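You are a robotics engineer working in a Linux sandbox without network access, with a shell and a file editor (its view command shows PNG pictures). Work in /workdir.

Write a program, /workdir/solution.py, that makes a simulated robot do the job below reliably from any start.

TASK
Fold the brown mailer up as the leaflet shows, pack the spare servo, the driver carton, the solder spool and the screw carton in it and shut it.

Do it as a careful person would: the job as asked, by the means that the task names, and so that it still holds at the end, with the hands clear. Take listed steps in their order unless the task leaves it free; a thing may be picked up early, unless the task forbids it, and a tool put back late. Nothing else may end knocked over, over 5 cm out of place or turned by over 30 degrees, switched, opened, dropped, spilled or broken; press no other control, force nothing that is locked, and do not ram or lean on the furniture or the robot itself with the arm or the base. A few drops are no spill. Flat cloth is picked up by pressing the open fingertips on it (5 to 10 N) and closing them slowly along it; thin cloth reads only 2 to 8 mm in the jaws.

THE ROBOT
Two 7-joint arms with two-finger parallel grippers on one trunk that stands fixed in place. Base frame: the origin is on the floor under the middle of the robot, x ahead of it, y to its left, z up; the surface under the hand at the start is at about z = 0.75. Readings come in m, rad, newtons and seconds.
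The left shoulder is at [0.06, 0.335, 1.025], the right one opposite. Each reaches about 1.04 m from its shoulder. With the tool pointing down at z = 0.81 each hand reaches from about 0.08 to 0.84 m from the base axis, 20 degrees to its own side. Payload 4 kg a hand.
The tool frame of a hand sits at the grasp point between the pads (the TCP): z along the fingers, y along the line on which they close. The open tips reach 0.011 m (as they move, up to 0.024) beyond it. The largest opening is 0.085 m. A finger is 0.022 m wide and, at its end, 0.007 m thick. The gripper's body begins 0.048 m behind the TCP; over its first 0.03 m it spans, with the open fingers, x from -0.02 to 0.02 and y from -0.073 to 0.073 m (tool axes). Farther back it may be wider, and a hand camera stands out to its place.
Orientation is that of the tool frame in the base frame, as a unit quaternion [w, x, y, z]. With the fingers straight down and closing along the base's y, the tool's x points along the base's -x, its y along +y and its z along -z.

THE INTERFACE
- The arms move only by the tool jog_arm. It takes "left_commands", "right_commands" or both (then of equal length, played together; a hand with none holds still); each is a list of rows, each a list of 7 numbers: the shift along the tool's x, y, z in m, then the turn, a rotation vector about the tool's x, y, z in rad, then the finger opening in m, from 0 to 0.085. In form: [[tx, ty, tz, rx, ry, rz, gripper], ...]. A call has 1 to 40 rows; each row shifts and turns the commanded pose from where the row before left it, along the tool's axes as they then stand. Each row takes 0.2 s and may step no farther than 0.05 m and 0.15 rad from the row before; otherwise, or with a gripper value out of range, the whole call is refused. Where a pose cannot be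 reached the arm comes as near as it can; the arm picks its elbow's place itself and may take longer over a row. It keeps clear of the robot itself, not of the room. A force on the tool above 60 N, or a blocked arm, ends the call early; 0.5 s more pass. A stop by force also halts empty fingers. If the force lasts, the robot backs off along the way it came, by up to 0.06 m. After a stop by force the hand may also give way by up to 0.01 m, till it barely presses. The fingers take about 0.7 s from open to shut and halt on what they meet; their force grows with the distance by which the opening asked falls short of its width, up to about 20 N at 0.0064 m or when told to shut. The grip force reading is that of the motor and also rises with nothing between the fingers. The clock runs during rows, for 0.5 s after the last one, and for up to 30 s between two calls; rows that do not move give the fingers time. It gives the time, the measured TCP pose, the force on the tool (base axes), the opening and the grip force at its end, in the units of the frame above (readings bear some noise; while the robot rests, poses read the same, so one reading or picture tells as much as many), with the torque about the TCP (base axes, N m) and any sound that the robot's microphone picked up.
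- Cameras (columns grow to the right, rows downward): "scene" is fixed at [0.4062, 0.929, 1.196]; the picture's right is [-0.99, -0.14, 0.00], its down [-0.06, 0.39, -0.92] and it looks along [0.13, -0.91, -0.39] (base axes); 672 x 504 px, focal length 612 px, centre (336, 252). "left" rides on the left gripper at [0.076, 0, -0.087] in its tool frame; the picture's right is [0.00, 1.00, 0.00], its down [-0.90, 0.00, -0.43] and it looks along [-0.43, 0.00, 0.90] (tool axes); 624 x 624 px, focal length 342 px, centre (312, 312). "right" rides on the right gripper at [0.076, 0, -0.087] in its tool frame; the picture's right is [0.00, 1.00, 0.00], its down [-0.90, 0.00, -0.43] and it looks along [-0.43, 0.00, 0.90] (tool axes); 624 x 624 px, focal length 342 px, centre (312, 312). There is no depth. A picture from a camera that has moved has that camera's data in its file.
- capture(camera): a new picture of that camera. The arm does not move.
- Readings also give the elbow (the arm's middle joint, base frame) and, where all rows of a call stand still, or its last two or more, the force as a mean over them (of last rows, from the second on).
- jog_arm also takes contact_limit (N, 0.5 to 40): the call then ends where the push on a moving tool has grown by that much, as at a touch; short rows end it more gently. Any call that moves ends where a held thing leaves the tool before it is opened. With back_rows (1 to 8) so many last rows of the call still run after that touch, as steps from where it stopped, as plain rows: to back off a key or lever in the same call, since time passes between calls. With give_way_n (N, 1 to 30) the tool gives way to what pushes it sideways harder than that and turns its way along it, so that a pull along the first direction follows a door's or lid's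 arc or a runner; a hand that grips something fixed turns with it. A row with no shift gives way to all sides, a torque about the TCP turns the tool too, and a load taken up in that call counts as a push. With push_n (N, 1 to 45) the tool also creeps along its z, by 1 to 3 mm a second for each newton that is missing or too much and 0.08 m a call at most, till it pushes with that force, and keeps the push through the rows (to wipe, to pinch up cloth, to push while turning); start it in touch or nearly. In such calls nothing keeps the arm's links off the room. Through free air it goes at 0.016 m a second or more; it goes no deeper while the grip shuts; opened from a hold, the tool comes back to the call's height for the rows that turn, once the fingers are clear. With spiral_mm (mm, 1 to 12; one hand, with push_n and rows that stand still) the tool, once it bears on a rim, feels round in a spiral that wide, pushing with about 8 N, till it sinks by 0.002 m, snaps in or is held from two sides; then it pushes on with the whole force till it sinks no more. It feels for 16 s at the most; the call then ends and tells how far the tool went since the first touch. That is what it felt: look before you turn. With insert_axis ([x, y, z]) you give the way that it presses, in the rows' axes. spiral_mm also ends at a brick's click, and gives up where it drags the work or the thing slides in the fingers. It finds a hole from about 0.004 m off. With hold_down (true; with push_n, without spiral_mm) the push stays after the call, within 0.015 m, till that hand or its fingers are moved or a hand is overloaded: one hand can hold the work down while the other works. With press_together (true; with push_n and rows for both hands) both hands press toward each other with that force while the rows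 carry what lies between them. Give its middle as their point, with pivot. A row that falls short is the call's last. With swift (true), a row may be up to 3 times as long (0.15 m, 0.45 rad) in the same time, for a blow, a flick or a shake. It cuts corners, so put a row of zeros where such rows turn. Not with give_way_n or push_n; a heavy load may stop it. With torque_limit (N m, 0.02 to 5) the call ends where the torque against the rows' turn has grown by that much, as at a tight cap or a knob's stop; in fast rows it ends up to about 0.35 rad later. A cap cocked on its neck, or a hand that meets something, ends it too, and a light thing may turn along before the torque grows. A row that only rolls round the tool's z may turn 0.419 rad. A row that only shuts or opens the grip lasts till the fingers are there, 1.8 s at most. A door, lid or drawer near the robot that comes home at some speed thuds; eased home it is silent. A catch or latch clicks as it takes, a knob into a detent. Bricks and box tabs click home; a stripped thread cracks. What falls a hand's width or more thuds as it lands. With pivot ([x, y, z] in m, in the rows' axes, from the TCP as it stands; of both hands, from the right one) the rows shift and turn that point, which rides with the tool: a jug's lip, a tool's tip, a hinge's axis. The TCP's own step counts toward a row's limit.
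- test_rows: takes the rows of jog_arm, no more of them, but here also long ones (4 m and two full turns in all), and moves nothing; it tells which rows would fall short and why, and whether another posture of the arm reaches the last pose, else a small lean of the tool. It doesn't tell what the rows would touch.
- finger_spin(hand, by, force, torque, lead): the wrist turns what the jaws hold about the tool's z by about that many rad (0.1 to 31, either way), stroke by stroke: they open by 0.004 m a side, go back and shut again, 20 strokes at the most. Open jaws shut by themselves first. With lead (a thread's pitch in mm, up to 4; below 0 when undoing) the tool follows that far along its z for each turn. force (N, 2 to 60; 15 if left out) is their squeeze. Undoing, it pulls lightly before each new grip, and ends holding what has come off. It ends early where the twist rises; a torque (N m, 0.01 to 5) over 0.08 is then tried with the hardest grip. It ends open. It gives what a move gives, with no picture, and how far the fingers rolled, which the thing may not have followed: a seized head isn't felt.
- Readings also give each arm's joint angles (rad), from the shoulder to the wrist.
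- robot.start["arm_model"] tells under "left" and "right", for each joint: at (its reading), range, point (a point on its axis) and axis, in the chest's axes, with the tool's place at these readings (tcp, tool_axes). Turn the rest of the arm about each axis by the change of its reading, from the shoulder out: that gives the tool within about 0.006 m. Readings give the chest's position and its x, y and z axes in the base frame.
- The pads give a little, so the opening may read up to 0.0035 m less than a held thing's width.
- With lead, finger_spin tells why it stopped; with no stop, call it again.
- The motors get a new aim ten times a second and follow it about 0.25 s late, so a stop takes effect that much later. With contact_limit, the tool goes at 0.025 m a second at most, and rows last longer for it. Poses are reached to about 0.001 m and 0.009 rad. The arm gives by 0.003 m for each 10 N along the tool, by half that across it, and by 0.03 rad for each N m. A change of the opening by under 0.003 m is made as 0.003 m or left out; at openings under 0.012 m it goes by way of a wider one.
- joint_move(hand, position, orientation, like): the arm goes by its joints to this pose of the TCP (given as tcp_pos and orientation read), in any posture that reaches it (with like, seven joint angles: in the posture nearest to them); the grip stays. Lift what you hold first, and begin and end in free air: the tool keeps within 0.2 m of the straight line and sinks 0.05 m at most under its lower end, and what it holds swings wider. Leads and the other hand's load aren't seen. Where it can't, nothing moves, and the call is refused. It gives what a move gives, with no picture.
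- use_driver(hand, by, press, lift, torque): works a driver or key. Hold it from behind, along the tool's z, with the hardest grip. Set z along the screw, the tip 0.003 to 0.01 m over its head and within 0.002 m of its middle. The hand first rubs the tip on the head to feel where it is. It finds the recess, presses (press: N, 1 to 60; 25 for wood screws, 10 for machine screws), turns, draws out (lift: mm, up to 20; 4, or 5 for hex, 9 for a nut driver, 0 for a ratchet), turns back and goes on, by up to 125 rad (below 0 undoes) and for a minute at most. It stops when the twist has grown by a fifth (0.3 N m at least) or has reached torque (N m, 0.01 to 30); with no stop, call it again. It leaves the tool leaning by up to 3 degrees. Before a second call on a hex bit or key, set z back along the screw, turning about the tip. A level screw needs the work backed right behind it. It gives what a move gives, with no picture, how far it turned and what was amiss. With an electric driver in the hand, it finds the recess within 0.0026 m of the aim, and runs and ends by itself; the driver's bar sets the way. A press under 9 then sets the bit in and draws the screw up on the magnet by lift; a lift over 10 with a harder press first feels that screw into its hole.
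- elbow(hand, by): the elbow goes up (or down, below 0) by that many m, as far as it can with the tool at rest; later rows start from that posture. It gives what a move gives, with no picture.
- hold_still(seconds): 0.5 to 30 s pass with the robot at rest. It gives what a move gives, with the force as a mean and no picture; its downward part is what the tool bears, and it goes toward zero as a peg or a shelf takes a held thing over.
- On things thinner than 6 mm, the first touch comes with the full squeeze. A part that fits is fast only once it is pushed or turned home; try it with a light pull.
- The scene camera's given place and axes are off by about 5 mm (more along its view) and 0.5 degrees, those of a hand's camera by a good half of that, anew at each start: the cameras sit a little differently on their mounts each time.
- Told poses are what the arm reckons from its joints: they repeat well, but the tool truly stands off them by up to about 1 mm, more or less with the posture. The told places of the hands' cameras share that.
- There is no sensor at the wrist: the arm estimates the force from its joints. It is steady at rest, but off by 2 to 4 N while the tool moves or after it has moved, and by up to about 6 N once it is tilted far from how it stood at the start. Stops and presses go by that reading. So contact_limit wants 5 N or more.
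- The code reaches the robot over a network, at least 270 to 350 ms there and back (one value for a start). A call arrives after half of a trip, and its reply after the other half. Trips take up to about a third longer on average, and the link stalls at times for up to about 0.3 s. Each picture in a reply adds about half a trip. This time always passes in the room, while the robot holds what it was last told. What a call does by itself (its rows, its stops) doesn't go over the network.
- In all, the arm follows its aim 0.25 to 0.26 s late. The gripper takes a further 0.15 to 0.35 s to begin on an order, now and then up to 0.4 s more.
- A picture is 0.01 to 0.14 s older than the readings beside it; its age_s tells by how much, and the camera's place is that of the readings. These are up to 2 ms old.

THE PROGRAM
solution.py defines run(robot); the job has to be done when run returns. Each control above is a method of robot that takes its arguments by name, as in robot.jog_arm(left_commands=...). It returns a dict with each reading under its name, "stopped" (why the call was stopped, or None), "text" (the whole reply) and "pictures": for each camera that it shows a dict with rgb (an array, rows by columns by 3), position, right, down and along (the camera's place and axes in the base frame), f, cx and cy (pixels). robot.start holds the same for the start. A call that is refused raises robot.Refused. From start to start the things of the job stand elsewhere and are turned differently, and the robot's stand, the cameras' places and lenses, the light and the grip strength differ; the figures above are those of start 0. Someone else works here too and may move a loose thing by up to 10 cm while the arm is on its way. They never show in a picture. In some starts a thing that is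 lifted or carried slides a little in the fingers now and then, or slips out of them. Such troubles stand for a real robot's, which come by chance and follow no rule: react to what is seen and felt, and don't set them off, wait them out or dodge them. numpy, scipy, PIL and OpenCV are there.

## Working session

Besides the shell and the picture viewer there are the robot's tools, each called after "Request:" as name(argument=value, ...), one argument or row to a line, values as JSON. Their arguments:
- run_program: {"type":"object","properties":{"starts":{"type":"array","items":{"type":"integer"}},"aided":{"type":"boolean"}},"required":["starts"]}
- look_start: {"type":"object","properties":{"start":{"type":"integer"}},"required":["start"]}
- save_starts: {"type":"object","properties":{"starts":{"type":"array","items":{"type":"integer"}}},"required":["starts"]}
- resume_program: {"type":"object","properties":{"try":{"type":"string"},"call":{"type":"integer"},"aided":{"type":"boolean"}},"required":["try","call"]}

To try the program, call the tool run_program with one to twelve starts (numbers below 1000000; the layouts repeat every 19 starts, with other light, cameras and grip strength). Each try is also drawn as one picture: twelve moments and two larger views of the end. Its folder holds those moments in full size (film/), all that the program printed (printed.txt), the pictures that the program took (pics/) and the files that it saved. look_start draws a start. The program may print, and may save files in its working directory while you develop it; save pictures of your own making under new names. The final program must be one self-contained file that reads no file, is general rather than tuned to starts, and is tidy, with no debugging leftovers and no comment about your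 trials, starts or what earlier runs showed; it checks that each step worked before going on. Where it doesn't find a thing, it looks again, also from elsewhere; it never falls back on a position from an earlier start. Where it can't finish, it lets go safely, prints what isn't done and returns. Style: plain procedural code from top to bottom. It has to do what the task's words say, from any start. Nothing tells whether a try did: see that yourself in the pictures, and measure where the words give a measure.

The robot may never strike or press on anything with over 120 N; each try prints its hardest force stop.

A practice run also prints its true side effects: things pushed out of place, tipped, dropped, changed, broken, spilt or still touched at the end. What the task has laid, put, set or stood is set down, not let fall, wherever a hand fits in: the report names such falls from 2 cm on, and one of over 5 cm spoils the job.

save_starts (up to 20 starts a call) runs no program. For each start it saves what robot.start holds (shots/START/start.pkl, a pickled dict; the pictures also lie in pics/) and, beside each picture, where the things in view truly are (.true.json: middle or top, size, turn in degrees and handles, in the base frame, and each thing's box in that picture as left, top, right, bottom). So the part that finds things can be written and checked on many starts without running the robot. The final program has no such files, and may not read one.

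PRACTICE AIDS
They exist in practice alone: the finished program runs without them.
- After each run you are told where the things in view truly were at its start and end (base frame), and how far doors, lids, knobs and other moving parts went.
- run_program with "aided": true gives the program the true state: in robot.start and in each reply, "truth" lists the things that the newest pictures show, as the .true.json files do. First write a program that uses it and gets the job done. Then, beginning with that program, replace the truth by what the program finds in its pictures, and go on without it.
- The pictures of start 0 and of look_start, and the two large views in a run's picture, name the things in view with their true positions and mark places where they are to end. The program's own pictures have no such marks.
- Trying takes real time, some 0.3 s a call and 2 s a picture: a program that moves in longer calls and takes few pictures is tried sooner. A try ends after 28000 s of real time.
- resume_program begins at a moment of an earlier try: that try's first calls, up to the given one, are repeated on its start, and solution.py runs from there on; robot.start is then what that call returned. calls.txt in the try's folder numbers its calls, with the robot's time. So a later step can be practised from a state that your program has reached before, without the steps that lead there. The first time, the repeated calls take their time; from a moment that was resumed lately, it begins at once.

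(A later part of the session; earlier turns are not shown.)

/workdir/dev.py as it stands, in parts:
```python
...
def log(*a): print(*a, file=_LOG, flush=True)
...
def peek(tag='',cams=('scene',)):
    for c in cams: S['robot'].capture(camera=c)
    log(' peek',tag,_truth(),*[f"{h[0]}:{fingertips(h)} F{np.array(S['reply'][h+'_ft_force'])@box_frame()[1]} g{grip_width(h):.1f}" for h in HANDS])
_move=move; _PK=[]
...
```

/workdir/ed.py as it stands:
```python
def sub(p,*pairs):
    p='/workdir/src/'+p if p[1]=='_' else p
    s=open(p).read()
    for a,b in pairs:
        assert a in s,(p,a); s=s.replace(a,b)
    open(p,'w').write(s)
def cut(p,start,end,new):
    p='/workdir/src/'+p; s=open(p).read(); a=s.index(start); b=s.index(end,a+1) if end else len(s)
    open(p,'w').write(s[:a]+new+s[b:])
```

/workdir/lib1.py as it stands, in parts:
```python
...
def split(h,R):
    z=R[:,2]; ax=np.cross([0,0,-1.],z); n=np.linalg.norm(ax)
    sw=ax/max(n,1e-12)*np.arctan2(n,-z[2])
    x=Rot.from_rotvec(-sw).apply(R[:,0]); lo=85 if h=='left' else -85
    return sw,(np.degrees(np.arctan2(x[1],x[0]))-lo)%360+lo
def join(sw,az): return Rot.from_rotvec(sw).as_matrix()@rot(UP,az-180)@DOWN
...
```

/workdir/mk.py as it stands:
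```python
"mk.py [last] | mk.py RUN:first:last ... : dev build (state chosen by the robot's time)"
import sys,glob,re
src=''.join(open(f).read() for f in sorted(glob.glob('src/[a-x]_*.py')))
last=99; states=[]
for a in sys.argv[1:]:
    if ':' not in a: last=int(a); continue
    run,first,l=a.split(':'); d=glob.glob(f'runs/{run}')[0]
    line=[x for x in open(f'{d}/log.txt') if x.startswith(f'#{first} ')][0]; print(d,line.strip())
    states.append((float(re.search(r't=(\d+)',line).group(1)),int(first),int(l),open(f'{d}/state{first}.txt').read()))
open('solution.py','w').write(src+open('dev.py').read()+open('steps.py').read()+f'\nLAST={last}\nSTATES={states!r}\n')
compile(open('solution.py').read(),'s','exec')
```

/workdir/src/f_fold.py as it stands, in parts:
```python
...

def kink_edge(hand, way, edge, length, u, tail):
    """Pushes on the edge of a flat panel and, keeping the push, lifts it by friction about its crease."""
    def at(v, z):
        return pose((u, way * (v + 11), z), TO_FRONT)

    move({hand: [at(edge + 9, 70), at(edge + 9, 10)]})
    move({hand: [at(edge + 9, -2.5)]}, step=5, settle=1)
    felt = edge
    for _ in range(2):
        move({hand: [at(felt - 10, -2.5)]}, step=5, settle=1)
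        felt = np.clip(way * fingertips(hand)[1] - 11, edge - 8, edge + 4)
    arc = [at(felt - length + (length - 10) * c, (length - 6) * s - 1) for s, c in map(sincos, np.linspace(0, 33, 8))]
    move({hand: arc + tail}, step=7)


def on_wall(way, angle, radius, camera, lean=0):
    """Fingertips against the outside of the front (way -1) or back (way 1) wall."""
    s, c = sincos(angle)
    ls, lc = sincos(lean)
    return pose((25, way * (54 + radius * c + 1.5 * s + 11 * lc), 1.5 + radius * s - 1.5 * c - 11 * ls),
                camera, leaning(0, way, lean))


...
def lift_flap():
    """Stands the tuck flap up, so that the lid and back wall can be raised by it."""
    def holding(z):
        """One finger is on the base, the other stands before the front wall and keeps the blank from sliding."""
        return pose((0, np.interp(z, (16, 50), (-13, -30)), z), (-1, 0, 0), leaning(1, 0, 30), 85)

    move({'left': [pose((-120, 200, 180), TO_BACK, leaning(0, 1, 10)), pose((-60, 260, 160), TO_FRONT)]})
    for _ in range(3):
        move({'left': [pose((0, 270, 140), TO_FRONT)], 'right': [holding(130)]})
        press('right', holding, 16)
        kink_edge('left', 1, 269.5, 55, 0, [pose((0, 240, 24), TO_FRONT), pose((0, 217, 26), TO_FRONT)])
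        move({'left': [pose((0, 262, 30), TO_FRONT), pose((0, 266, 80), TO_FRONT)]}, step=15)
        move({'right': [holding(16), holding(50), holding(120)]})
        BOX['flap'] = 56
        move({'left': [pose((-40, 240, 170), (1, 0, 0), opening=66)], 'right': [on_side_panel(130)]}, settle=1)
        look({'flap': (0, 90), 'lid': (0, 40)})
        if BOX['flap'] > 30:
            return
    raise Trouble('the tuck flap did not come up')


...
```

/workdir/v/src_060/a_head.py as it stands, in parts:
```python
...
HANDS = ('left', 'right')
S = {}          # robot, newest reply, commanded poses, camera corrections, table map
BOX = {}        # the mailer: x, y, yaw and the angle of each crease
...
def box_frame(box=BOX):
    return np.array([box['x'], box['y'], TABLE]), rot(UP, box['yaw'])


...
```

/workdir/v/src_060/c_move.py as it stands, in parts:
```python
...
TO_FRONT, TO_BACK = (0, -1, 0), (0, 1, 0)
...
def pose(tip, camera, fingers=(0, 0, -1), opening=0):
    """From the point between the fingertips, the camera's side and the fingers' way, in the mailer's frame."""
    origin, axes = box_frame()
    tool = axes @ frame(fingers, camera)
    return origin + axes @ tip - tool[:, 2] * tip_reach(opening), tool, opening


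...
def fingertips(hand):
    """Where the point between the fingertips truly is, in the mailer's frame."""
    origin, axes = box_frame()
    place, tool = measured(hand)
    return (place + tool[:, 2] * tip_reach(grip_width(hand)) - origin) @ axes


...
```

```bash
cd /workdir && python3 - <<'E'
import glob,re
for d in sorted(glob.glob('runs/06[01]_*'),key=lambda s:int(s.split('start')[-1])):
    L=open(d+'/log.txt').read().split('\n'); step=None; cur={}; out=[]; k=[]
    for l in L:
        m=re.match(r'#(\d+)',l)
        if m:
            step=int(m.group(1))
            if step in (5,6,7,8): out.append(f"s{step}:BW{cur.get('BW')}/L{cur.get('LID',0)}")
        if '|' in l and 'look' in l:
            cur.update({a:int(b) for a,b in re.findall(r'(\w+)=(-?\d+)',l.split('|')[1])})
            if step==3 and 'TF~' in l: out.append(f"TF{cur.get('TF')}")
        if 'kinked' in l:
            n=[float(x) for x in re.findall(r'-?\d+\.?\d*',l)]
            k.append(f"fw v{n[7]:.0f} F{n[10]:.0f}" if step==2 else f"fl v{n[1]:.0f} z{n[2]:.0f} F{n[4]:.0f},{n[5]:.0f} h{n[7]:.0f}")
        if 'g roll_side' in l: out.append('g'+l.split()[-1])
    print(d.split('start')[-1],'; '.join(k),'|',' '.join(out[:9]))
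E
```

```text
1 fw v-92 F-0; fw v-94 F-4; fl v234 z48 F17,32 h-26; fl v223 z30 F9,2 h-14 | TF32 TF45 s5:BW84/L0 s6:BW84/L0 g9.6 s7:BW90/L0 g9.1 s8:BW88/L0
5 fw v-96 F-7; fl v230 z51 F13,34 h-22 | TF37 s5:BW84/L0 s6:BW84/L0 g9.5 s7:BW89/L0 g9.2 s8:BW89/L0
7 fw v-97 F-11; fl v221 z27 F4,1 h-19 | TF48 s5:BW84/L0 s6:BW84/L0 g9.3 s7:BW90/L0 g9.3 s8:BW88/L0 g9.3
8 fw v-99 F-7; fl v219 z34 F2,1 h-22 | TF48 s5:BW83/L0 s6:BW83/L0 g9.6 s7:BW90/L0 g9.6 s8:BW88/L0
9 fw v-97 F-9; fl v232 z51 F13,35 h-22 | TF36 s5:BW83/L0 s6:BW83/L0 g9.1 s7:BW90/L0 g9.1 s8:BW88/L0
10 fw v-98 F-8; fl v220 z27 F7,3 h-17 | TF47 s5:BW84/L0 s6:BW84/L0 g9.6 s7:BW90/L0 g9.2 s8:BW90/L0
11 fw v-98 F-12; fl v220 z26 F3,-0 h-20 | TF48 s5:BW83/L0 s6:BW83/L0 g9.7 s7:BW89/L0 g9.2 s8:BW88/L0 g9.7
13 fw v-96 F-10; fl v219 z25 F4,4 h-19 | TF49 s5:BW84/L0 s6:BW84/L0 g9.2 s7:BW90/L0 g49.7 g9.2 s8:BW88/L0
15 fw v-97 F-8; fl v220 z39 F3,4 h-22 | TF51 s5:BW83/L0 s6:BW85/L0 g9.3 s7:BW90/L0 g9.6 s8:BW83/L0
16 fw v-96 F-8; fl v219 z28 F3,1 h-20 | TF48 s5:BW83/L0 s6:BW83/L0 g9.6 s7:BW90/L0 g9.3 s8:BW88/L0
17 fw v-97 F-9; fl v233 z50 F13,34 h-23 | TF35 s5:BW82/L2 s6:BW82/L2 g9.5 s7:BW89/L2 g9.5 s8:BW88/L2
18 fw v-98 F-9; fl v218 z24 F4,0 h-20 | TF50 s5:BW84/L0 s6:BW84/L0 g9.3 s7:BW90/L0 g9.3 s8:BW88/L0
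22 fw v-98 F-9; fl v230 z51 F13,35 h-24 | TF35 s5:BW83/L0 s6:BW83/L0 g9.6 s7:BW90/L0 g9.1 s8:BW88/L0
25 fw v-98 F-9; fl v218 z26 F4,0 h-20 | TF50 s5:BW84/L0 s6:BW87/L0 g9.7 s7:BW90/L0 g9.4 s8:BW89/L0
31 fw v-96 F-9; fl v231 z51 F14,30 h-23 | TF42 s5:BW83/L0 s6:BW83/L0 g9.3 s7:BW89/L0 g9.6 s8:BW83/L0
33 fw v-94 F-1; fw v-97 F-7; fl v233 z49 F17,36 h-25 | TF33 s5:BW83/L9 s6:BW81/L9 g46.8 g9.5 g52.4 s6:BW86/L9 g52.9 g35.3
```

```bash
cd /workdir && python3 - <<'E'
from ed import sub,cut
cut('f_fold.py','def kink_edge(','def on_wall(','''def kink_edge(hand, way, edge, length, u, tail):
    """Pushes on the edge of a flat panel and, keeping the push, lifts it by friction about its crease.

    A first lift leaves the panel a little raised, so that the second has the edge well up on the finger.
    """
    def at(v, z):
        return pose((u, way * (v + 11), z), TO_FRONT)

    move({hand: [at(edge + 9, 70)]})
    for ending in ([at(edge + 9, 24)], tail):
        move({hand: [at(edge + 9, 10)]})
        move({hand: [at(edge + 9, -2.5)]}, step=5, settle=1)
        felt = edge
        for _ in range(2):
            move({hand: [at(felt - 10, -2.5)]}, step=5, settle=1)
            felt = np.clip(way * fingertips(hand)[1] - 11, edge - 8, edge + 4)
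        arc = [at(felt - length + (length - 10) * c, (length - 6) * s - 1) for s, c in map(sincos, np.linspace(0, 33, 8))]
        move({hand: arc + ending}, step=7)


''')
sub('f_fold.py',("if BOX['flap'] > 30:","if BOX['flap'] > 38:"))
E
cat > steps.py <<'E'
AFTER=''; MAXREC=1
_PK+=['kink_edge','shut_lid','roll_side']; _CAMS=['scene']
_m2=move
def move(paths,*a,**k):
    import sys
    f=sys._getframe(1); n=f.f_code.co_name; _move(paths,*a,**k)
    if n in _PK:
        ln=f.f_lineno-f.f_code.co_firstlineno
        if n=='kink_edge': log(f'  k{ln}',*[f"{fingertips(h)[1:]} F{(S['reply'][h+'_ft_force']@box_frame()[1])[1:]}" for h in HANDS])
        else: peek(f'{n[:5]}{ln}@{_N[0]}',['scene']+([h for h in HANDS if h not in paths][:1] if n=='roll_side' else ['right']))
        if n=='roll_side' and S.get('n',0)>11: raise RuntimeError('stop')
        if n=='roll_side': S['n']=S.get('n',0)+1
E
python3 mk.py 061_start33:2:3 061_start33:6:6 061_start15:13:13 061_start22:3:3
```

```text
runs/061_start33 #2 fold up the front wall call 40 t=73
runs/061_start33 #6 lock the left side wall call 156 t=402
runs/061_start15 #13 shut the lid call 327 t=738
runs/061_start22 #3 fold up the back wall call 60 t=137
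```

Request:
resume_program(
  try="061_start33",
  call=40,
  aided=true,
)

```text
start 33: the program ran to its end; ended at 270 s after 74 calls; force stops 0; side effects: none; picture: runs/062_start33/film.png
truly, at the start (base frame, m): brown mailer middle [0.359, 0.238, 0.751], turned -83.0 degrees; spare servo middle [0.445, -0.059, 0.766], turned -85.0 degrees; brown mailer inside top [0.363, 0.239, 0.753], turned -83.0 degrees; driver carton middle [0.452, -0.142, 0.764], turned -85.0 degrees; solder spool middle [0.355, -0.066, 0.765], turned -85.0 degrees; screw carton middle [0.362, -0.15, 0.764], turned -85.0 degrees; brown mailer lid middle [0.522, 0.259, 0.751], turned to -0.0 degrees (shut 90.0, open 0.0); brown mailer back wall middle [0.441, 0.249, 0.751], turned to -0.0 degrees (shut 90.0, open 0.0); brown mailer right lid wing middle [0.534, 0.166, 0.751], turned to 0.0 degrees (shut 90.0, open 0.0); brown mailer right back ear middle [0.453, 0.146, 0.751], turned to 0.0 degrees (shut 90.0, open 0.0); picking board middle [0.403, -0.104, 0.753], turned -85.0 degrees; brown mailer tuck flap middle [0.599, 0.269, 0.751], turned to -0.0 degrees (shut 90.0, open 0.0); brown mailer left lid wing middle [0.511, 0.351, 0.751], turned to 0.0 degrees (shut 90.0, open 0.0); brown mailer left back ear middle [0.426, 0.351, 0.751], turned to 0.0 degrees (shut 90.0, open 0.0); orange t-shirt middle [0.615, -0.364, 0.789], its own corners (two of the hem, then the upper outer ends) [[0.62, -0.283, 0.756], [0.638, -0.359, 0.755], [0.517, -0.38, 0.755], [0.688, -0.303, 0.757]], the middle of its top edge [0.563, -0.456, 0.756], 17% lying open; shirt tub middle [0.605, -0.355, 0.79], turned -180.0 degrees
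truly, at the end (base frame, m): brown mailer middle [0.336, 0.204, 0.751], turned -89.0 degrees; spare servo middle [0.445, -0.059, 0.766], turned -85.0 degrees; brown mailer inside top [0.34, 0.204, 0.753], turned -89.0 degrees; driver carton middle [0.452, -0.142, 0.764], turned -85.0 degrees; solder spool middle [0.355, -0.066, 0.765], turned -85.0 degrees; screw carton middle [0.362, -0.15, 0.764], turned -85.0 degrees; brown mailer right wall top middle [0.34, 0.059, 0.752], turned to -0.0 degrees (shut 90.0, open 0.0); brown mailer left inner wall middle [0.332, 0.381, 0.752], turned to -0.0 degrees (shut 90.0, open 0.0); brown mailer left wall top middle [0.333, 0.349, 0.752], turned to -0.0 degrees (shut 90.0, open 0.0); brown mailer right outer wall middle [0.339, 0.092, 0.752], turned to 0.0 degrees (shut 90.0, open 0.0); brown mailer right back ear middle [0.42, 0.103, 0.752], turned to 0.0 degrees (shut 90.0, open 0.0); brown mailer right inner wall middle [0.341, 0.028, 0.752], turned to -0.0 degrees (shut 90.0, open 0.0); brown mailer left back ear middle [0.415, 0.31, 0.752], turned to 0.0 degrees (shut 90.0, open 0.0); brown mailer left outer wall middle [0.334, 0.317, 0.752], turned to 0.0 degrees (shut 90.0, open 0.0); brown mailer right front ear middle [0.257, 0.099, 0.752], turned to 0.4 degrees (shut 90.0, open 0.0); brown mailer right lid wing middle [0.504, 0.115, 0.752], turned to 0.0 degrees (shut 90.0, open 0.0)
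truly, parts that move: brown mailer lid turns from 90 (shut) to 0 (open) degrees: -0 at the start, -0 to -0 on the way, -0 at the end; brown mailer back wall turns from 90 (shut) to 0 (open) degrees: -0 at the start, -0 to -0 on the way, 0 at the end; brown mailer right lid wing turns from 90 (shut) to 0 (open) degrees: 0 at the start, 0 to 0 on the way, 0 at the end; brown mailer right back ear turns from 90 (shut) to 0 (open) degrees: 0 at the start, 0 to 0 on the way, 0 at the end; brown mailer tuck flap turns from 90 (shut) to 0 (open) degrees: -0 at the start, -0 to -0 on the way, -0 at the end; brown mailer left lid wing turns from 90 (shut) to 0 (open) degrees: 0 at the start, 0 to 0 on the way, 0 at the end; brown mailer left back ear turns from 90 (shut) to 0 (open) degrees: 0 at the start, 0 to 0 on the way, 0 at the end; brown mailer right inner wall turns from 90 (shut) to 0 (open) degrees: 0 at the start, 0 to 0 on the way, -0 at the end
While trying to fold up the front wall: the front wall does not stay up
FAIL enough
```

Request:
resume_program(
  try="061_start33",
  call=156,
  aided=true,
)

```text
start 33: the program ran to its end; ended at 499 s after 51 calls; force stops 0; side effects: spares box is still touched; spares box front is still touched; picture: runs/063_start33/film.png
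truly, at the start (base frame, m): brown mailer middle [0.359, 0.238, 0.751], turned -83.0 degrees; spare servo middle [0.445, -0.059, 0.766], turned -85.0 degrees; brown mailer inside top [0.363, 0.239, 0.753], turned -83.0 degrees; driver carton middle [0.452, -0.142, 0.764], turned -85.0 degrees; solder spool middle [0.355, -0.066, 0.765], turned -85.0 degrees; screw carton middle [0.362, -0.15, 0.764], turned -85.0 degrees; brown mailer lid middle [0.522, 0.259, 0.751], turned to -0.0 degrees (shut 90.0, open 0.0); brown mailer back wall middle [0.441, 0.249, 0.751], turned to -0.0 degrees (shut 90.0, open 0.0); brown mailer right lid wing middle [0.534, 0.166, 0.751], turned to 0.0 degrees (shut 90.0, open 0.0); brown mailer right back ear middle [0.453, 0.146, 0.751], turned to 0.0 degrees (shut 90.0, open 0.0); picking board middle [0.403, -0.104, 0.753], turned -85.0 degrees; brown mailer tuck flap middle [0.599, 0.269, 0.751], turned to -0.0 degrees (shut 90.0, open 0.0); brown mailer left lid wing middle [0.511, 0.351, 0.751], turned to 0.0 degrees (shut 90.0, open 0.0); brown mailer left back ear middle [0.426, 0.351, 0.751], turned to 0.0 degrees (shut 90.0, open 0.0); orange t-shirt middle [0.615, -0.364, 0.789], its own corners (two of the hem, then the upper outer ends) [[0.62, -0.283, 0.756], [0.638, -0.359, 0.755], [0.517, -0.38, 0.755], [0.688, -0.303, 0.757]], the middle of its top edge [0.563, -0.456, 0.756], 17% lying open; shirt tub middle [0.605, -0.355, 0.79], turned -180.0 degrees
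truly, at the end (base frame, m): brown mailer middle [0.38, 0.203, 0.76], turned -90.0 degrees; spare servo middle [0.445, -0.059, 0.766], turned -85.0 degrees; brown mailer inside top [0.384, 0.203, 0.761], turned -90.0 degrees; solder spool middle [0.355, -0.066, 0.765], turned -85.0 degrees; screw carton middle [0.362, -0.15, 0.764], turned -85.0 degrees; brown mailer front wall middle [0.326, 0.2, 0.788], turned to 90.0 degrees (shut 90.0, open 0.0); brown mailer right front ear middle [0.351, 0.119, 0.779], turned to 85.8 degrees (shut 90.0, open 0.0); brown mailer right outer wall middle [0.381, 0.091, 0.751], turned to 5.7 degrees (shut 90.0, open 0.0); brown mailer right back ear middle [0.417, 0.119, 0.783], turned to 85.9 degrees (shut 90.0, open 0.0); brown mailer left front ear middle [0.349, 0.281, 0.795], turned to 86.4 degrees (shut 90.0, open 0.0); brown mailer back wall middle [0.44, 0.201, 0.788], turned to 79.9 degrees (shut 90.0, open 0.0); brown mailer left wall top middle [0.379, 0.323, 0.817], turned to 33.4 degrees (shut 90.0, open 0.0); brown mailer left back ear middle [0.415, 0.282, 0.799], turned to 85.6 degrees (shut 90.0, open 0.0); brown mailer left outer wall middle [0.38, 0.304, 0.791], turned to 45.6 degrees (shut 90.0, open 0.0); brown mailer lid middle [0.444, 0.193, 0.869], turned to 10.7 degrees (shut 90.0, open 0.0); brown mailer left inner wall middle [0.38, 0.302, 0.84], turned to 51.3 degrees (shut 90.0, open 0.0)
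truly, parts that move: brown mailer lid turns from 90 (shut) to 0 (open) degrees: -0 at the start, -0.1 to 26.2 on the way, 10.7 at the end; brown mailer back wall turns from 90 (shut) to 0 (open) degrees: -0 at the start, -0 to 150.5 on the way, 79.9 at the end; brown mailer right lid wing turns from 90 (shut) to 0 (open) degrees: 0 at the start, 0 to 0.2 on the way, 0.2 at the end; brown mailer right back ear turns from 90 (shut) to 0 (open) degrees: 0 at the start, -37.9 to 149.2 on the way, 85.9 at the end; brown mailer tuck flap turns from 90 (shut) to 0 (open) degrees: -0 at the start, -38.9 to 88.9 on the way, 4.9 at the end; brown mailer left lid wing turns from 90 (shut) to 0 (open) degrees: 0 at the start, 0 to 45.1 on the way, 22.9 at the end; brown mailer left back ear turns from 90 (shut) to 0 (open) degrees: 0 at the start, -37.9 to 149.7 on the way, 85.6 at the end; brown mailer right wall top turns from 90 (shut) to 0 (open) degrees: 0 at the start, -0.5 to 0 on the way, 0 at the end
FAIL stop
```

Request:
resume_program(
  try="061_start15",
  call=327,
  aided=true,
)

```text
start 15: the program ran to its end; ended at 809 s after 51 calls; force stops 0; side effects: none; picture: runs/064_start15/film.png
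truly, at the start (base frame, m): brown mailer middle [0.485, 0.122, 0.751], turned -53.0 degrees; spare servo middle [0.361, -0.26, 0.766], turned 100.0 degrees; brown mailer inside top [0.488, 0.124, 0.753], turned -53.0 degrees; driver carton middle [0.346, -0.177, 0.764], turned 100.0 degrees; solder spool middle [0.449, -0.245, 0.765], turned 100.0 degrees; screw carton middle [0.435, -0.162, 0.764], turned 100.0 degrees; picking board middle [0.398, -0.211, 0.753], turned 100.0 degrees; brown mailer front wall middle [0.419, 0.072, 0.751], turned to 0.0 degrees (shut 90.0, open 0.0); brown mailer left outer wall middle [0.417, 0.211, 0.751], turned to -0.0 degrees (shut 90.0, open 0.0); brown mailer left front ear middle [0.358, 0.155, 0.751], turned to -0.0 degrees (shut 90.0, open 0.0); brown mailer back wall middle [0.551, 0.172, 0.751], turned to -0.0 degrees (shut 90.0, open 0.0); brown mailer left wall top middle [0.398, 0.237, 0.751], turned to 0.0 degrees (shut 90.0, open 0.0); brown mailer left back ear middle [0.488, 0.254, 0.751], turned to 0.0 degrees (shut 90.0, open 0.0); brown mailer right front ear middle [0.483, -0.01, 0.751], turned to -0.0 degrees (shut 90.0, open 0.0); brown mailer right outer wall middle [0.553, 0.032, 0.751], turned to -0.0 degrees (shut 90.0, open 0.0); brown mailer left inner wall middle [0.379, 0.263, 0.751], turned to 0.0 degrees (shut 90.0, open 0.0)
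truly, at the end (base frame, m): brown mailer middle [0.378, 0.172, 0.751], turned -89.0 degrees; driver carton middle [0.361, 0.208, 0.761], turned 92.0 degrees; screw carton middle [0.362, 0.14, 0.761], turned 91.0 degrees; brown mailer right lid wing middle [0.378, 0.103, 0.828], turned to 97.8 degrees (shut 90.0, open 0.0); brown mailer left lid wing middle [0.375, 0.241, 0.828], turned to 99.0 degrees (shut 90.0, open 0.0); brown mailer right wall top middle [0.38, 0.092, 0.81], turned to 79.7 degrees (shut 90.0, open 0.0); brown mailer tuck flap middle [0.326, 0.171, 0.871], turned to 54.7 degrees (shut 90.0, open 0.0); brown mailer lid middle [0.391, 0.173, 0.843], turned to 48.3 degrees (shut 90.0, open 0.0); brown mailer left wall top middle [0.376, 0.252, 0.81], turned to 80.1 degrees (shut 90.0, open 0.0); brown mailer right outer wall middle [0.38, 0.089, 0.781], turned to 89.6 degrees (shut 90.0, open 0.0); brown mailer right inner wall middle [0.38, 0.096, 0.782], turned to 99.5 degrees (shut 90.0, open 0.0); brown mailer left outer wall middle [0.376, 0.256, 0.781], turned to 89.6 degrees (shut 90.0, open 0.0); brown mailer left inner wall middle [0.376, 0.249, 0.782], turned to 99.0 degrees (shut 90.0, open 0.0); brown mailer back wall middle [0.431, 0.173, 0.781], turned to 91.3 degrees (shut 90.0, open 0.0); brown mailer front wall middle [0.325, 0.171, 0.78], turned to 91.3 degrees (shut 90.0, open 0.0); picking board middle [0.398, -0.211, 0.753], turned 100.0 degrees
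truly, parts that move: brown mailer front wall turns from 90 (shut) to 0 (open) degrees: 0 at the start, 0 to 146 on the way, 91.3 at the end; brown mailer left outer wall turns from 90 (shut) to 0 (open) degrees: -0 at the start, -0 to 90.5 on the way, 89.6 at the end; brown mailer left front ear turns from 90 (shut) to 0 (open) degrees: -0 at the start, -27.1 to 152.4 on the way, 89.5 at the end; brown mailer back wall turns from 90 (shut) to 0 (open) degrees: -0 at the start, -0 to 153.9 on the way, 91.3 at the end; brown mailer left wall top turns from 90 (shut) to 0 (open) degrees: 0 at the start, 0 to 98.8 on the way, 80.1 at the end; brown mailer left back ear turns from 90 (shut) to 0 (open) degrees: 0 at the start, -50.8 to 148.2 on the way, 89.5 at the end; brown mailer right front ear turns from 90 (shut) to 0 (open) degrees: -0 at the start, -27.1 to 152.1 on the way, 89.5 at the end; brown mailer right outer wall turns from 90 (shut) to 0 (open) degrees: -0 at the start, -0.3 to 90.4 on the way, 89.6 at the end
While trying to shut the lid: the lid is not shut with its flap inside
FAIL enough
```

```bash
cd /workdir; cut -c1-130 runs/062_start33/log.txt | head -36; echo; cut -c1-200 runs/063_start33/log.txt | sed 's/err [^|]*|//' ; echo; cut -c1-210 runs/064_start15/log.txt | head -17
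```

```text
#2 fold up the front wall call 40 t=74
 look@44 q0.99 (341,205,-88)  err -0.3,0.3,0.5 | 
  press left [-1.2  5.9 30. ] [ 0.3 18.4  8.1]
  k8 [18.4  8.1] F[ 5.8 30. ] [-134.1   70.7] F[1.6 0.2]
  k10 [18.4  8.1] F[ 5.7 29.9] [-134.    10.6] F[0.4 0.8]
  k11 [18.3  8.1] F[ 5.8 29.8] [-134.5    0.3] F[-0.3  4.8]
  k14 [18.3  8.1] F[ 5.9 29.5] [-123.8    0.4] F[-10.8   5.7]
  k14 [18.3  8.1] F[ 5.9 29.6] [-123.8    0.4] F[-10.9   5.7]
  k17 [18.3  8.1] F[ 5.6 29.7] [-134.7   24.6] F[ 0.6 -1.2]
  k10 [18.3  8.1] F[ 5.6 29.7] [-134.7   10.7] F[ 0.9 -1.6]
  k11 [18.2  8.1] F[ 5.5 29.8] [-134.7    0.3] F[0.3 7.1]
  k14 [18.2  8.1] F[ 5.7 29.5] [-124.     0.3] F[-10.2   5.6]
  k14 [18.2  8.1] F[ 5.7 29.5] [-123.9    0.3] F[-9.4  5. ]
  k17 [18.2  8.1] F[ 5.4 29.7] [-93.8  48. ] F[-0.4 -0.2]
  kinked [ 0.6 18.2  8.1] F[-0.8  5.4 29.7] [ 23.5 -93.8  48. ] F[-0.9 -0.4 -0.2]
 look@65 q0.85 (340,205,-88) FW~1 err -0.2,1.0,0.6 | 
  press left [-0.5  6.6 28.2] [ 0.3 19.4  8.1]
  k8 [19.5  8.1] F[ 6.5 28. ] [-134.6   69.7] F[0.4 1.6]
  k10 [19.4  8.1] F[ 6.3 28. ] [-134.9    9.9] F[ 1.  -1.1]
  k11 [19.4  8.1] F[ 6.4 28.1] [-135.2    0.3] F[0.3 4.9]
  k14 [19.3  8.1] F[ 6.6 27.8] [-123.7    0.4] F[-9.4  6.9]
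  k14 [19.3  8.1] F[ 6.5 27.8] [-123.7    0.4] F[-9.   7.3]
  k17 [19.2  8.1] F[ 6.3 28.2] [-135.3   23.8] F[ 1.8 -0.3]
  k10 [19.2  8.1] F[ 6.2 28. ] [-134.8    9.5] F[-0.2 -1. ]
  k11 [18.8  8.1] F[ 6.2 28. ] [-135.2    0.2] F[-1.3  5.5]
  k14 [18.8  8.1] F[ 6.3 27.8] [-123.9    0.4] F[-10.4   4.9]
  k14 [18.8  8.1] F[ 6.3 27.8] [-123.9    0.4] F[-10.4   5. ]
  k17 [18.8  8.1] F[ 6.  28.1] [-93.2  47.1] F[-0.5 -0.5]
  kinked [ 0.5 18.8  8.1] F[-0.   6.  28.1] [ 23.3 -93.2  47.1] F[-1.8 -0.5 -0.5]
 look@86 q0.84 (339,205,-88) FW~1 err 0.2,0.7,0.6 | 
  press left [-1.1  5.8 28.3] [ 0.3 19.7  8.1]
  k8 [19.7  8.1] F[ 5.7 28.5] [-134.3   69.9] F[-0.2  0.9]
  k10 [19.6  8. ] F[ 5.6 28.2] [-135.     8.9] F[1.  1.2]
  k11 [19.4  7.8] F[ 5.7 28.2] [-135.1    0.3] F[1.8 7.6]
  k14 [19.4  7.8] F[ 5.9 27.8] [-123.7    0.3] F[-11.1   7.1]
  k14 [19.4  7.8] F[ 5.9 27.8] [-123.7    0.3] F[-10.4   8.6]

#6 lock the left side wall call 156 t=402
 look@159 q0.91 (377,319,-89) BW~80 LID~10 FW~89  FW=88 LID=10 RBE=86 RFE=86 TF=5
 look@164 q0.84 (378,201,-90) BW~80 LID~9  BW=81 FW=90 LBE=86 LFE=86
 peek roll_28@168  BW=92 LID=12 l:[-221.3   -7.9   76.7] F[ 2.2 -3.6  0.6] g0.0 r:[ 15.3 -54.6   8.6] F[-0.8 -2.6  1.1] g2.8
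 peek roll_29@170  ROW=5 l:[-228.1   -7.8    8.6] F[ 2.  -2.8  1.2] g0.0 r:[ 17.9 -54.5  15.1] F[ 0.8  0.5 -0.2] g2.8
 peek roll_30@172  LIW=2 LOW=3 LWT=2 l:[-191.8   -9.     8.5] F[ 1.9 -3.6  0.6] g0.0 r:[ 18.2 -54.4  15.2] F[1.4 0.4 0.1] g2.8
 peek roll_31@175  BW=90 LIW=6 LOW=11 LWT=7 ROW=1 l:[-192.3   -8.9    8.8] F[ 0.7 -3.2  0.3] g0.0 r:[ 16.3 -54.1   8.7] F[ 6.5 -1.9 13.4] g2.8
 peek roll_32@178  BW=65 LBE=93 LFE=91 LIW=11 LLW=45 LOW=90 LWT=32 LID=8 l:[-71.7  -8.   64.6] F[-2.4 -2.1  3.6] g38.1 r:[ 19.4 -52.9   8.2] F[ 8.8 -0.6 15.8] g3.1
 peek roll_34@181  LBE=99 LIW=40 LWT=61 l:[-62.3  12.3  26.7] F[-1.9 -2.6  5.3] g52.1 r:[ 17.6 -51.9   8.2] F[ 5.7  1.6 11.2] g3.1
 peek roll_35@184  LBE=94 LIW=78 LWT=50 l:[-65.5  13.5  19. ] F[-0.8 -0.1 16.7] g47.9 r:[ 17.5 -51.8   8.1] F[ 5.6  1.8 11. ] g3.1
 peek roll_36@187  LBE=88 LFE=89 LIW=85 LOW=88 LWT=47 l:[-74.3  12.4  19.4] F[ 7.9 -2.8  6. ] g47.3 r:[ 12.1 -52.    8. ] F[-4.1  2.3  7.5] g2.8
  g roll_side 47.3
 peek roll_39@190   l:[-74.7  12.   19.8] F[ 7.2 -4.6  6. ] g46.8 r:[ 12.  -52.1   8.1] F[-5.1  2.2  8.7] g2.8
   !!193 stopped in row 3 (left hand): LTT
 peek roll_40@194  LBE=86 LFE=87 LIW=52 LOW=62 LWT=35 l:[-78.8 -10.3  93.9] F[ 0.2 -0.7  0.3] g21.6 r:[ 13.3 -53.    8.4] F[-0.7 -0.3 10.4] g2.8
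 peek roll_41@197  BW=70 LIW=50 LOW=51 LWT=33 l:[-170.   -40.1  149.5] F[ 3.  -3.9  0.8] g0.0 r:[ 13.4 -53.    8.2] F[1.3 0.5 8.8] g2.8
 look@200 q0.66 (380,204,-90) BW~77 LID~7 LOW~51  
 peek roll_28@204  BW=80 LIW=52 LLW=23 LOW=46 LID=11 l:[-220.5   -7.4   76.4] F[ 2.8 -3.2 -0.1] g0.0 r:[ 14.6 -53.5   8.1] F[-0.1  0.4  2.8] g2.8
 peek roll_29@206  ROW=6 l:[-227.8   -7.7    7.7] F[ 2.1 -3.6  0. ] g0.0 r:[ 17.2 -54.1  14.9] F[0.8 1.  1.7] g2.8
FAIL 207 stop

#13 shut the lid call 327 t=739
 look@330 q0.94 (381,173,-90) BW~87 LID~-35 LOW~87 ROW~88 TF~35 err -0.8,0.0,-0.1 | LFE=90 LIW=99 LOW=90 LWT=80 RBE=90 RFE=90 RIW=100 RLW=98 ROW=90 RWT=80
 peek shut_7@331 err -0.8,0.0,-0.1 | BW=87 FW=90 l:[-196.1  -44.2  129.9] F[1.5 2.8 2.2] g0.0 r:[ 49.3 -53.9  58.3] F[ 0.2  0.8 -0.9] g24.3
 peek shut_8@334 err -0.8,0.0,-0.1 |  l:[-196.1  -44.2  129.9] F[1.5 2.9 2.2] g0.0 r:[ 49.  -54.2  58.3] F[-0.   0.7 -0.8] g2.9
  g shut_lid 2.9
 peek shut_11@337 err -0.8,0.0,-0.1 |  l:[-196.   -44.3  130. ] F[1.6 2.9 2.3] g0.0 r:[ 49.  -54.1  58.3] F[ 1.4 -0.2  4.7] g2.9
 peek shut_14@340 err -0.8,0.0,-0.1 | LLW=99 LID=-36 TF=52 l:[-20.4  95.8 141.4] F[-0.5 -0.5  0.8] g85.1 r:[ 49.  -53.9  58.3] F[1.3 0.1 4.4] g2.9
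 peek shut_15@343 err -0.8,0.0,-0.1 | LID=37 l:[-21.  -43.9 152.6] F[ 0.7 -1.   2.6] g85.1 r:[ 48.9 -53.7  58.3] F[1.4 0.3 5.1] g2.9
 peek shut_16@346 err -0.8,0.0,-0.1 | TF=55 l:[-21.  -29.7 138.8] F[1.1 0.6 3.6] g48.3 r:[ 48.9 -53.6  58.3] F[1.7 0.6 4.8] g2.9
 peek shut_17@349 err -0.8,0.0,-0.1 | TF=91 l:[-21.1 -19.4 116.6] F[-1.5 -1.5  3. ] g52.8 r:[ 48.9 -53.7  58.3] F[1.2 0.4 4.1] g2.9
   !!352 stopped in row 8 (left hand): LTT
 peek shut_18@353 err -0.8,0.0,-0.1 | TF=115 l:[-21.1  -7.8 107.5] F[-1.9 -2.1  4.5] g46.4 r:[ 48.8 -53.7  58.3] F[3.1 0.3 5.5] g2.9
  g shut_lid 46.4
 peek shut_22@356 err -0.8,0.0,-0.1 | BW=91 l:[-20.4  -7.5 107. ] F[ 0.3 -0.9  4.5] g46.4 r:[170.3 -40.2 150.4] F[ 0.2  0.6 -0.9] g0.0
 peek shut_23@359 err -0.8,-4.0,-0.1 | LID=64 TF=104 l:[-20.3 -21.5  77.7] F[-1.4 -2.6  4.1] g50.6 r:[169.9 -40.2 150.1] F[ 0.2  0.8 -0.6] g0.0
 peek shut_25@362 err -0.8,2.0,-1.1 | LID=86 TF=52 l:[-19.3 -45.2  61.7] F[-0.3  3.4 13.3] g86.1 r:[170.  -40.2 150.1] F[ 0.1  0.3 -0.4] g0.0
 peek shut_27@365 err -0.8,3.0,-1.1 | TF=55 l:[-195.  -45.  129.] F[0.8 1.5 0.7] g0.0 r:[169.7 -40.3 150.2] F[ 0.1  0.7 -0.2] g0.0
```

```bash
cd /workdir && ls runs/064_start15/pics/*.png | tail -22 | tr '\n' ' '; python3 - <<'E'
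import cv2,glob,numpy as np
f=sorted(glob.glob('runs/064_start15/pics/*_scene.png'))
r=sorted(glob.glob('runs/064_start15/pics/*_right.png'))
print(len(f),len(r))
R=[cv2.resize(cv2.imread(x)[0:330,130:500],None,fx=1.1,fy=1.1) for x in r[-6:-3]]
cv2.imwrite('v/t.jpg',np.hstack(R)); print(r[-6:-3])
E
```

```text
runs/064_start15/pics/389_right.png runs/064_start15/pics/391_scene.png runs/064_start15/pics/392_right.png runs/064_start15/pics/394_scene.png runs/064_start15/pics/395_right.png runs/064_start15/pics/397_scene.png runs/064_start15/pics/398_right.png runs/064_start15/pics/401_scene.png runs/064_start15/pics/402_right.png runs/064_start15/pics/404_scene.png runs/064_start15/pics/405_right.png runs/064_start15/pics/407_scene.png runs/064_start15/pics/408_right.png runs/064_start15/pics/410_scene.png runs/064_start15/pics/411_right.png runs/064_start15/pics/413_scene.png runs/064_start15/pics/414_right.png runs/064_start15/pics/415_left.png runs/064_start15/pics/416_right.png runs/064_start15/pics/417_scene.png runs/064_start15/pics/424_left.png runs/064_start15/pics/425_right.png 13 16
['runs/064_start15/pics/405_right.png', 'runs/064_start15/pics/408_right.png', 'runs/064_start15/pics/411_right.png']
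```

View /workdir/v/t.jpg

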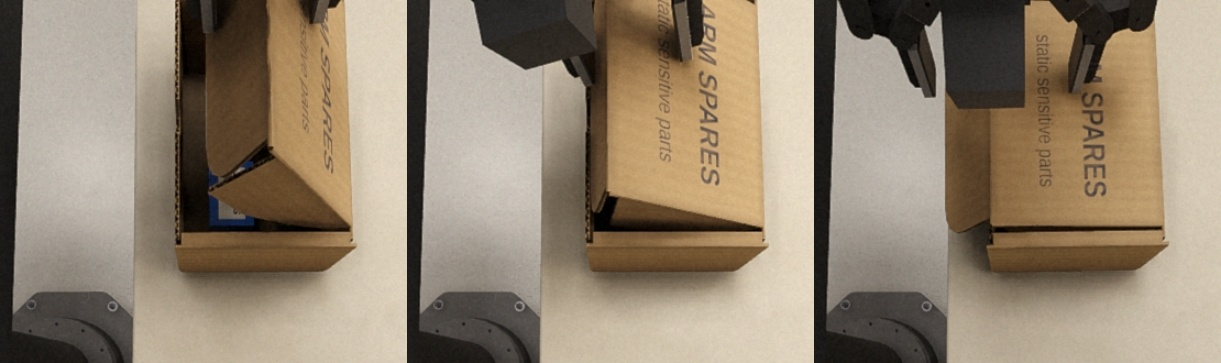

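```bash
cd /workdir && cat > v/t2.py <<'E'
import numpy as np
def ao(a): s,c=np.sin(np.radians(a)),np.cos(np.radians(a)); return np.array([-s,c]),np.array([c,s])
def ff(lid,flap,r,lean=None,C=np.array([53,59.5])):
    lean=min(lid-35,18) if lean is None else lean
    (a,o),(fa,fo)=ao(lid),ao(lid+flap)
    gap=105*a-1.5*o+r*fa+1.5*fo
    d,op=np.linalg.solve(np.column_stack([a,-ao(lean)[1]]),gap)
    tip=C+104.5*a+51.7*fa+1.5*fo; fin=C+105*a+r*fa+1.5*fo; outer=fin-7*ao(lean)[1]
    print(f'lid{lid} flap{flap} r{r} lean{lean}: dist {d:.1f} open {op:.1f} flaptip {tip.round(1)} finger {fin.round(1)} outer {outer.round(1)}')
for p in ((40,114,40),(47,114,40),(53,114,40),(57,113,38),(61,112,36),(66,110,33)): ff(*p)
print()
for p in ((40,116,40),(47,116,39),(53,116,38),(58,116,35),(62,115,32),(66,112,29),(70,107,27),(74,103,24),(78,99,19)): ff(*p)
E
python3 v/t2.py; cat v/shut.py | head -30
```

```text
lid40 flap114 r40 lean5: dist 63.0 open 47.2 flaptip [-38.2  93.7] finger [-33.4 104.6] outer [-40.3 104. ]
lid47 flap114 r40 lean12: dist 63.0 open 47.2 flaptip [-41.7  82.4] finger [-38.2  93.8] outer [-45.1  92.3]
lid53 flap114 r40 lean18: dist 63.0 open 47.2 flaptip [-43.5  72.4] finger [-41.3  84.1] outer [-48.   81.9]
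lid57 flap113 r38 lean18: dist 61.5 open 47.7 flaptip [-45.1  65.8] finger [-43.1  79.5] outer [-49.8  77.4]
lid61 flap112 r36 lean18: dist 59.9 open 48.5 flaptip [-46.2  59. ] finger [-44.7  74.9] outer [-51.4  72.7]
lid66 flap110 r33 lean18: dist 58.4 open 49.4 flaptip [-47.6  50.5] finger [-46.7  69.4] outer [-53.4  67.2]

lid40 flap116 r40 lean5: dist 62.1 open 46.5 flaptip [-36.6  92.9] finger [-32.1 104. ] outer [-39.1 103.4]
lid47 flap116 r39 lean12: dist 63.2 open 45.4 flaptip [-40.   81.8] finger [-36.6  94.3] outer [-43.5  92.8]
lid53 flap116 r38 lean18: dist 64.3 open 44.3 flaptip [-41.8  71.9] finger [-39.6  85.7] outer [-46.2  83.5]
lid58 flap116 r35 lean18: dist 62.8 open 43.9 flaptip [-42.5  63.6] finger [-41.2  80.5] outer [-47.9  78.3]
lid62 flap115 r32 lean18: dist 62.8 open 43.3 flaptip [-43.5  57. ] finger [-42.9  76.9] outer [-49.5  74.8]
lid66 flap112 r29 lean18: dist 63.4 open 43.3 flaptip [-45.8  50.4] finger [-45.4  73.3] outer [-52.1  71.1]
lid70 flap107 r27 lean18: dist 63.0 open 45.1 flaptip [-49.4  43.7] finger [-48.6  68.5] outer [-55.2  66.4]
lid74 flap103 r24 lean18: dist 63.7 open 45.1 flaptip [-51.7  36.8] finger [-50.7  64.6] outer [-57.3  62.4]
lid78 flap99 r19 lean18: dist 68.0 open 41.0 flaptip [-53.4  29.7] finger [-52.2  62.4] outer [-58.9  60.3]
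exec(open('/workdir/v/k.py').read().split("if __name__")[0])
import model as M
np.set_printoptions(precision=1)
BOX.update(x=0,y=0,yaw=0); 
def loc(p): return (p[0]-(0,0,750),p[1],p[2])
def A(lid,fl): return dict(FW=90,BW=90,LID=lid,TF=fl,LFE=90,RFE=90,LBE=90,RBE=90,LOW=90,ROW=90,LWT=80,RWT=80,LIW=99,RIW=99,LLW=98,RLW=98)
L=[(-40,52,behind_crease(-40,-10,10)),(-20,52,behind_crease(-20,-10,13)),(0,52,behind_crease(0,-10,15)),(20,52,behind_crease(20,-10,15)),(30,52,on_lid(30,94,85,-17)),(40,52,on_lid(40,97,85,-24)),(40,40,on_lid(40,97,48,-24)),(40,62,on_lid(40,97,48,-7))]
L+=[(l,f,folding_flap(l,f,r)) for l,f,r in ((40,62,43),(40,75,43),(40,90,43),(40,102,42),(40,114,40),(47,114,40),(53,114,40),(61,112,36),(66,110,33))]
L+=[(p[0],f,on_lid(*p)) for p,f in (((69,55,72,15),104),((72,57,85,10),100),((80,60,85,4),95),((90,62,85,0),90))]
for lid,fl,P in L:
    C=M.cloud(A(lid,fl)); W=M.world(loc(P)); s=f'{lid},{fl} g{P[2]:.0f} tcp{loc(P)[0][1:]} L:{M.gap(W,C,("pad","back"))[0]} {M.gap(W,C,("pad",))[0]}'
    if lid<=40:
        K=loc(on_front_corner(3 if fl<114 else 16)); s+=f' K:{M.gap(M.world(K),{k:C[k] for k in ("LID","TF","RLW")})[0]} hh{M.handgap(loc(P),K)[0]}'
    print(s)
C=M.cloud(A(-40,52))
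for g in (3,24): print(M.gap(M.world(loc(on_front_corner(g))),C)[:4])
for y in (170,):
    BOX.update(x=380,y=y,yaw=-90)
    for P in (behind_crease(-40,-10,10),on_lid(40,97,85,-24),folding_flap(40,114,40),folding_flap(66,110,33)):
        print(lean_and_azimuth('left',P[1])[1], np.degrees(top('left',P,np.array([-0.6,0.6,-1,1.5,0.3,1,-2.0]))[0]))
```

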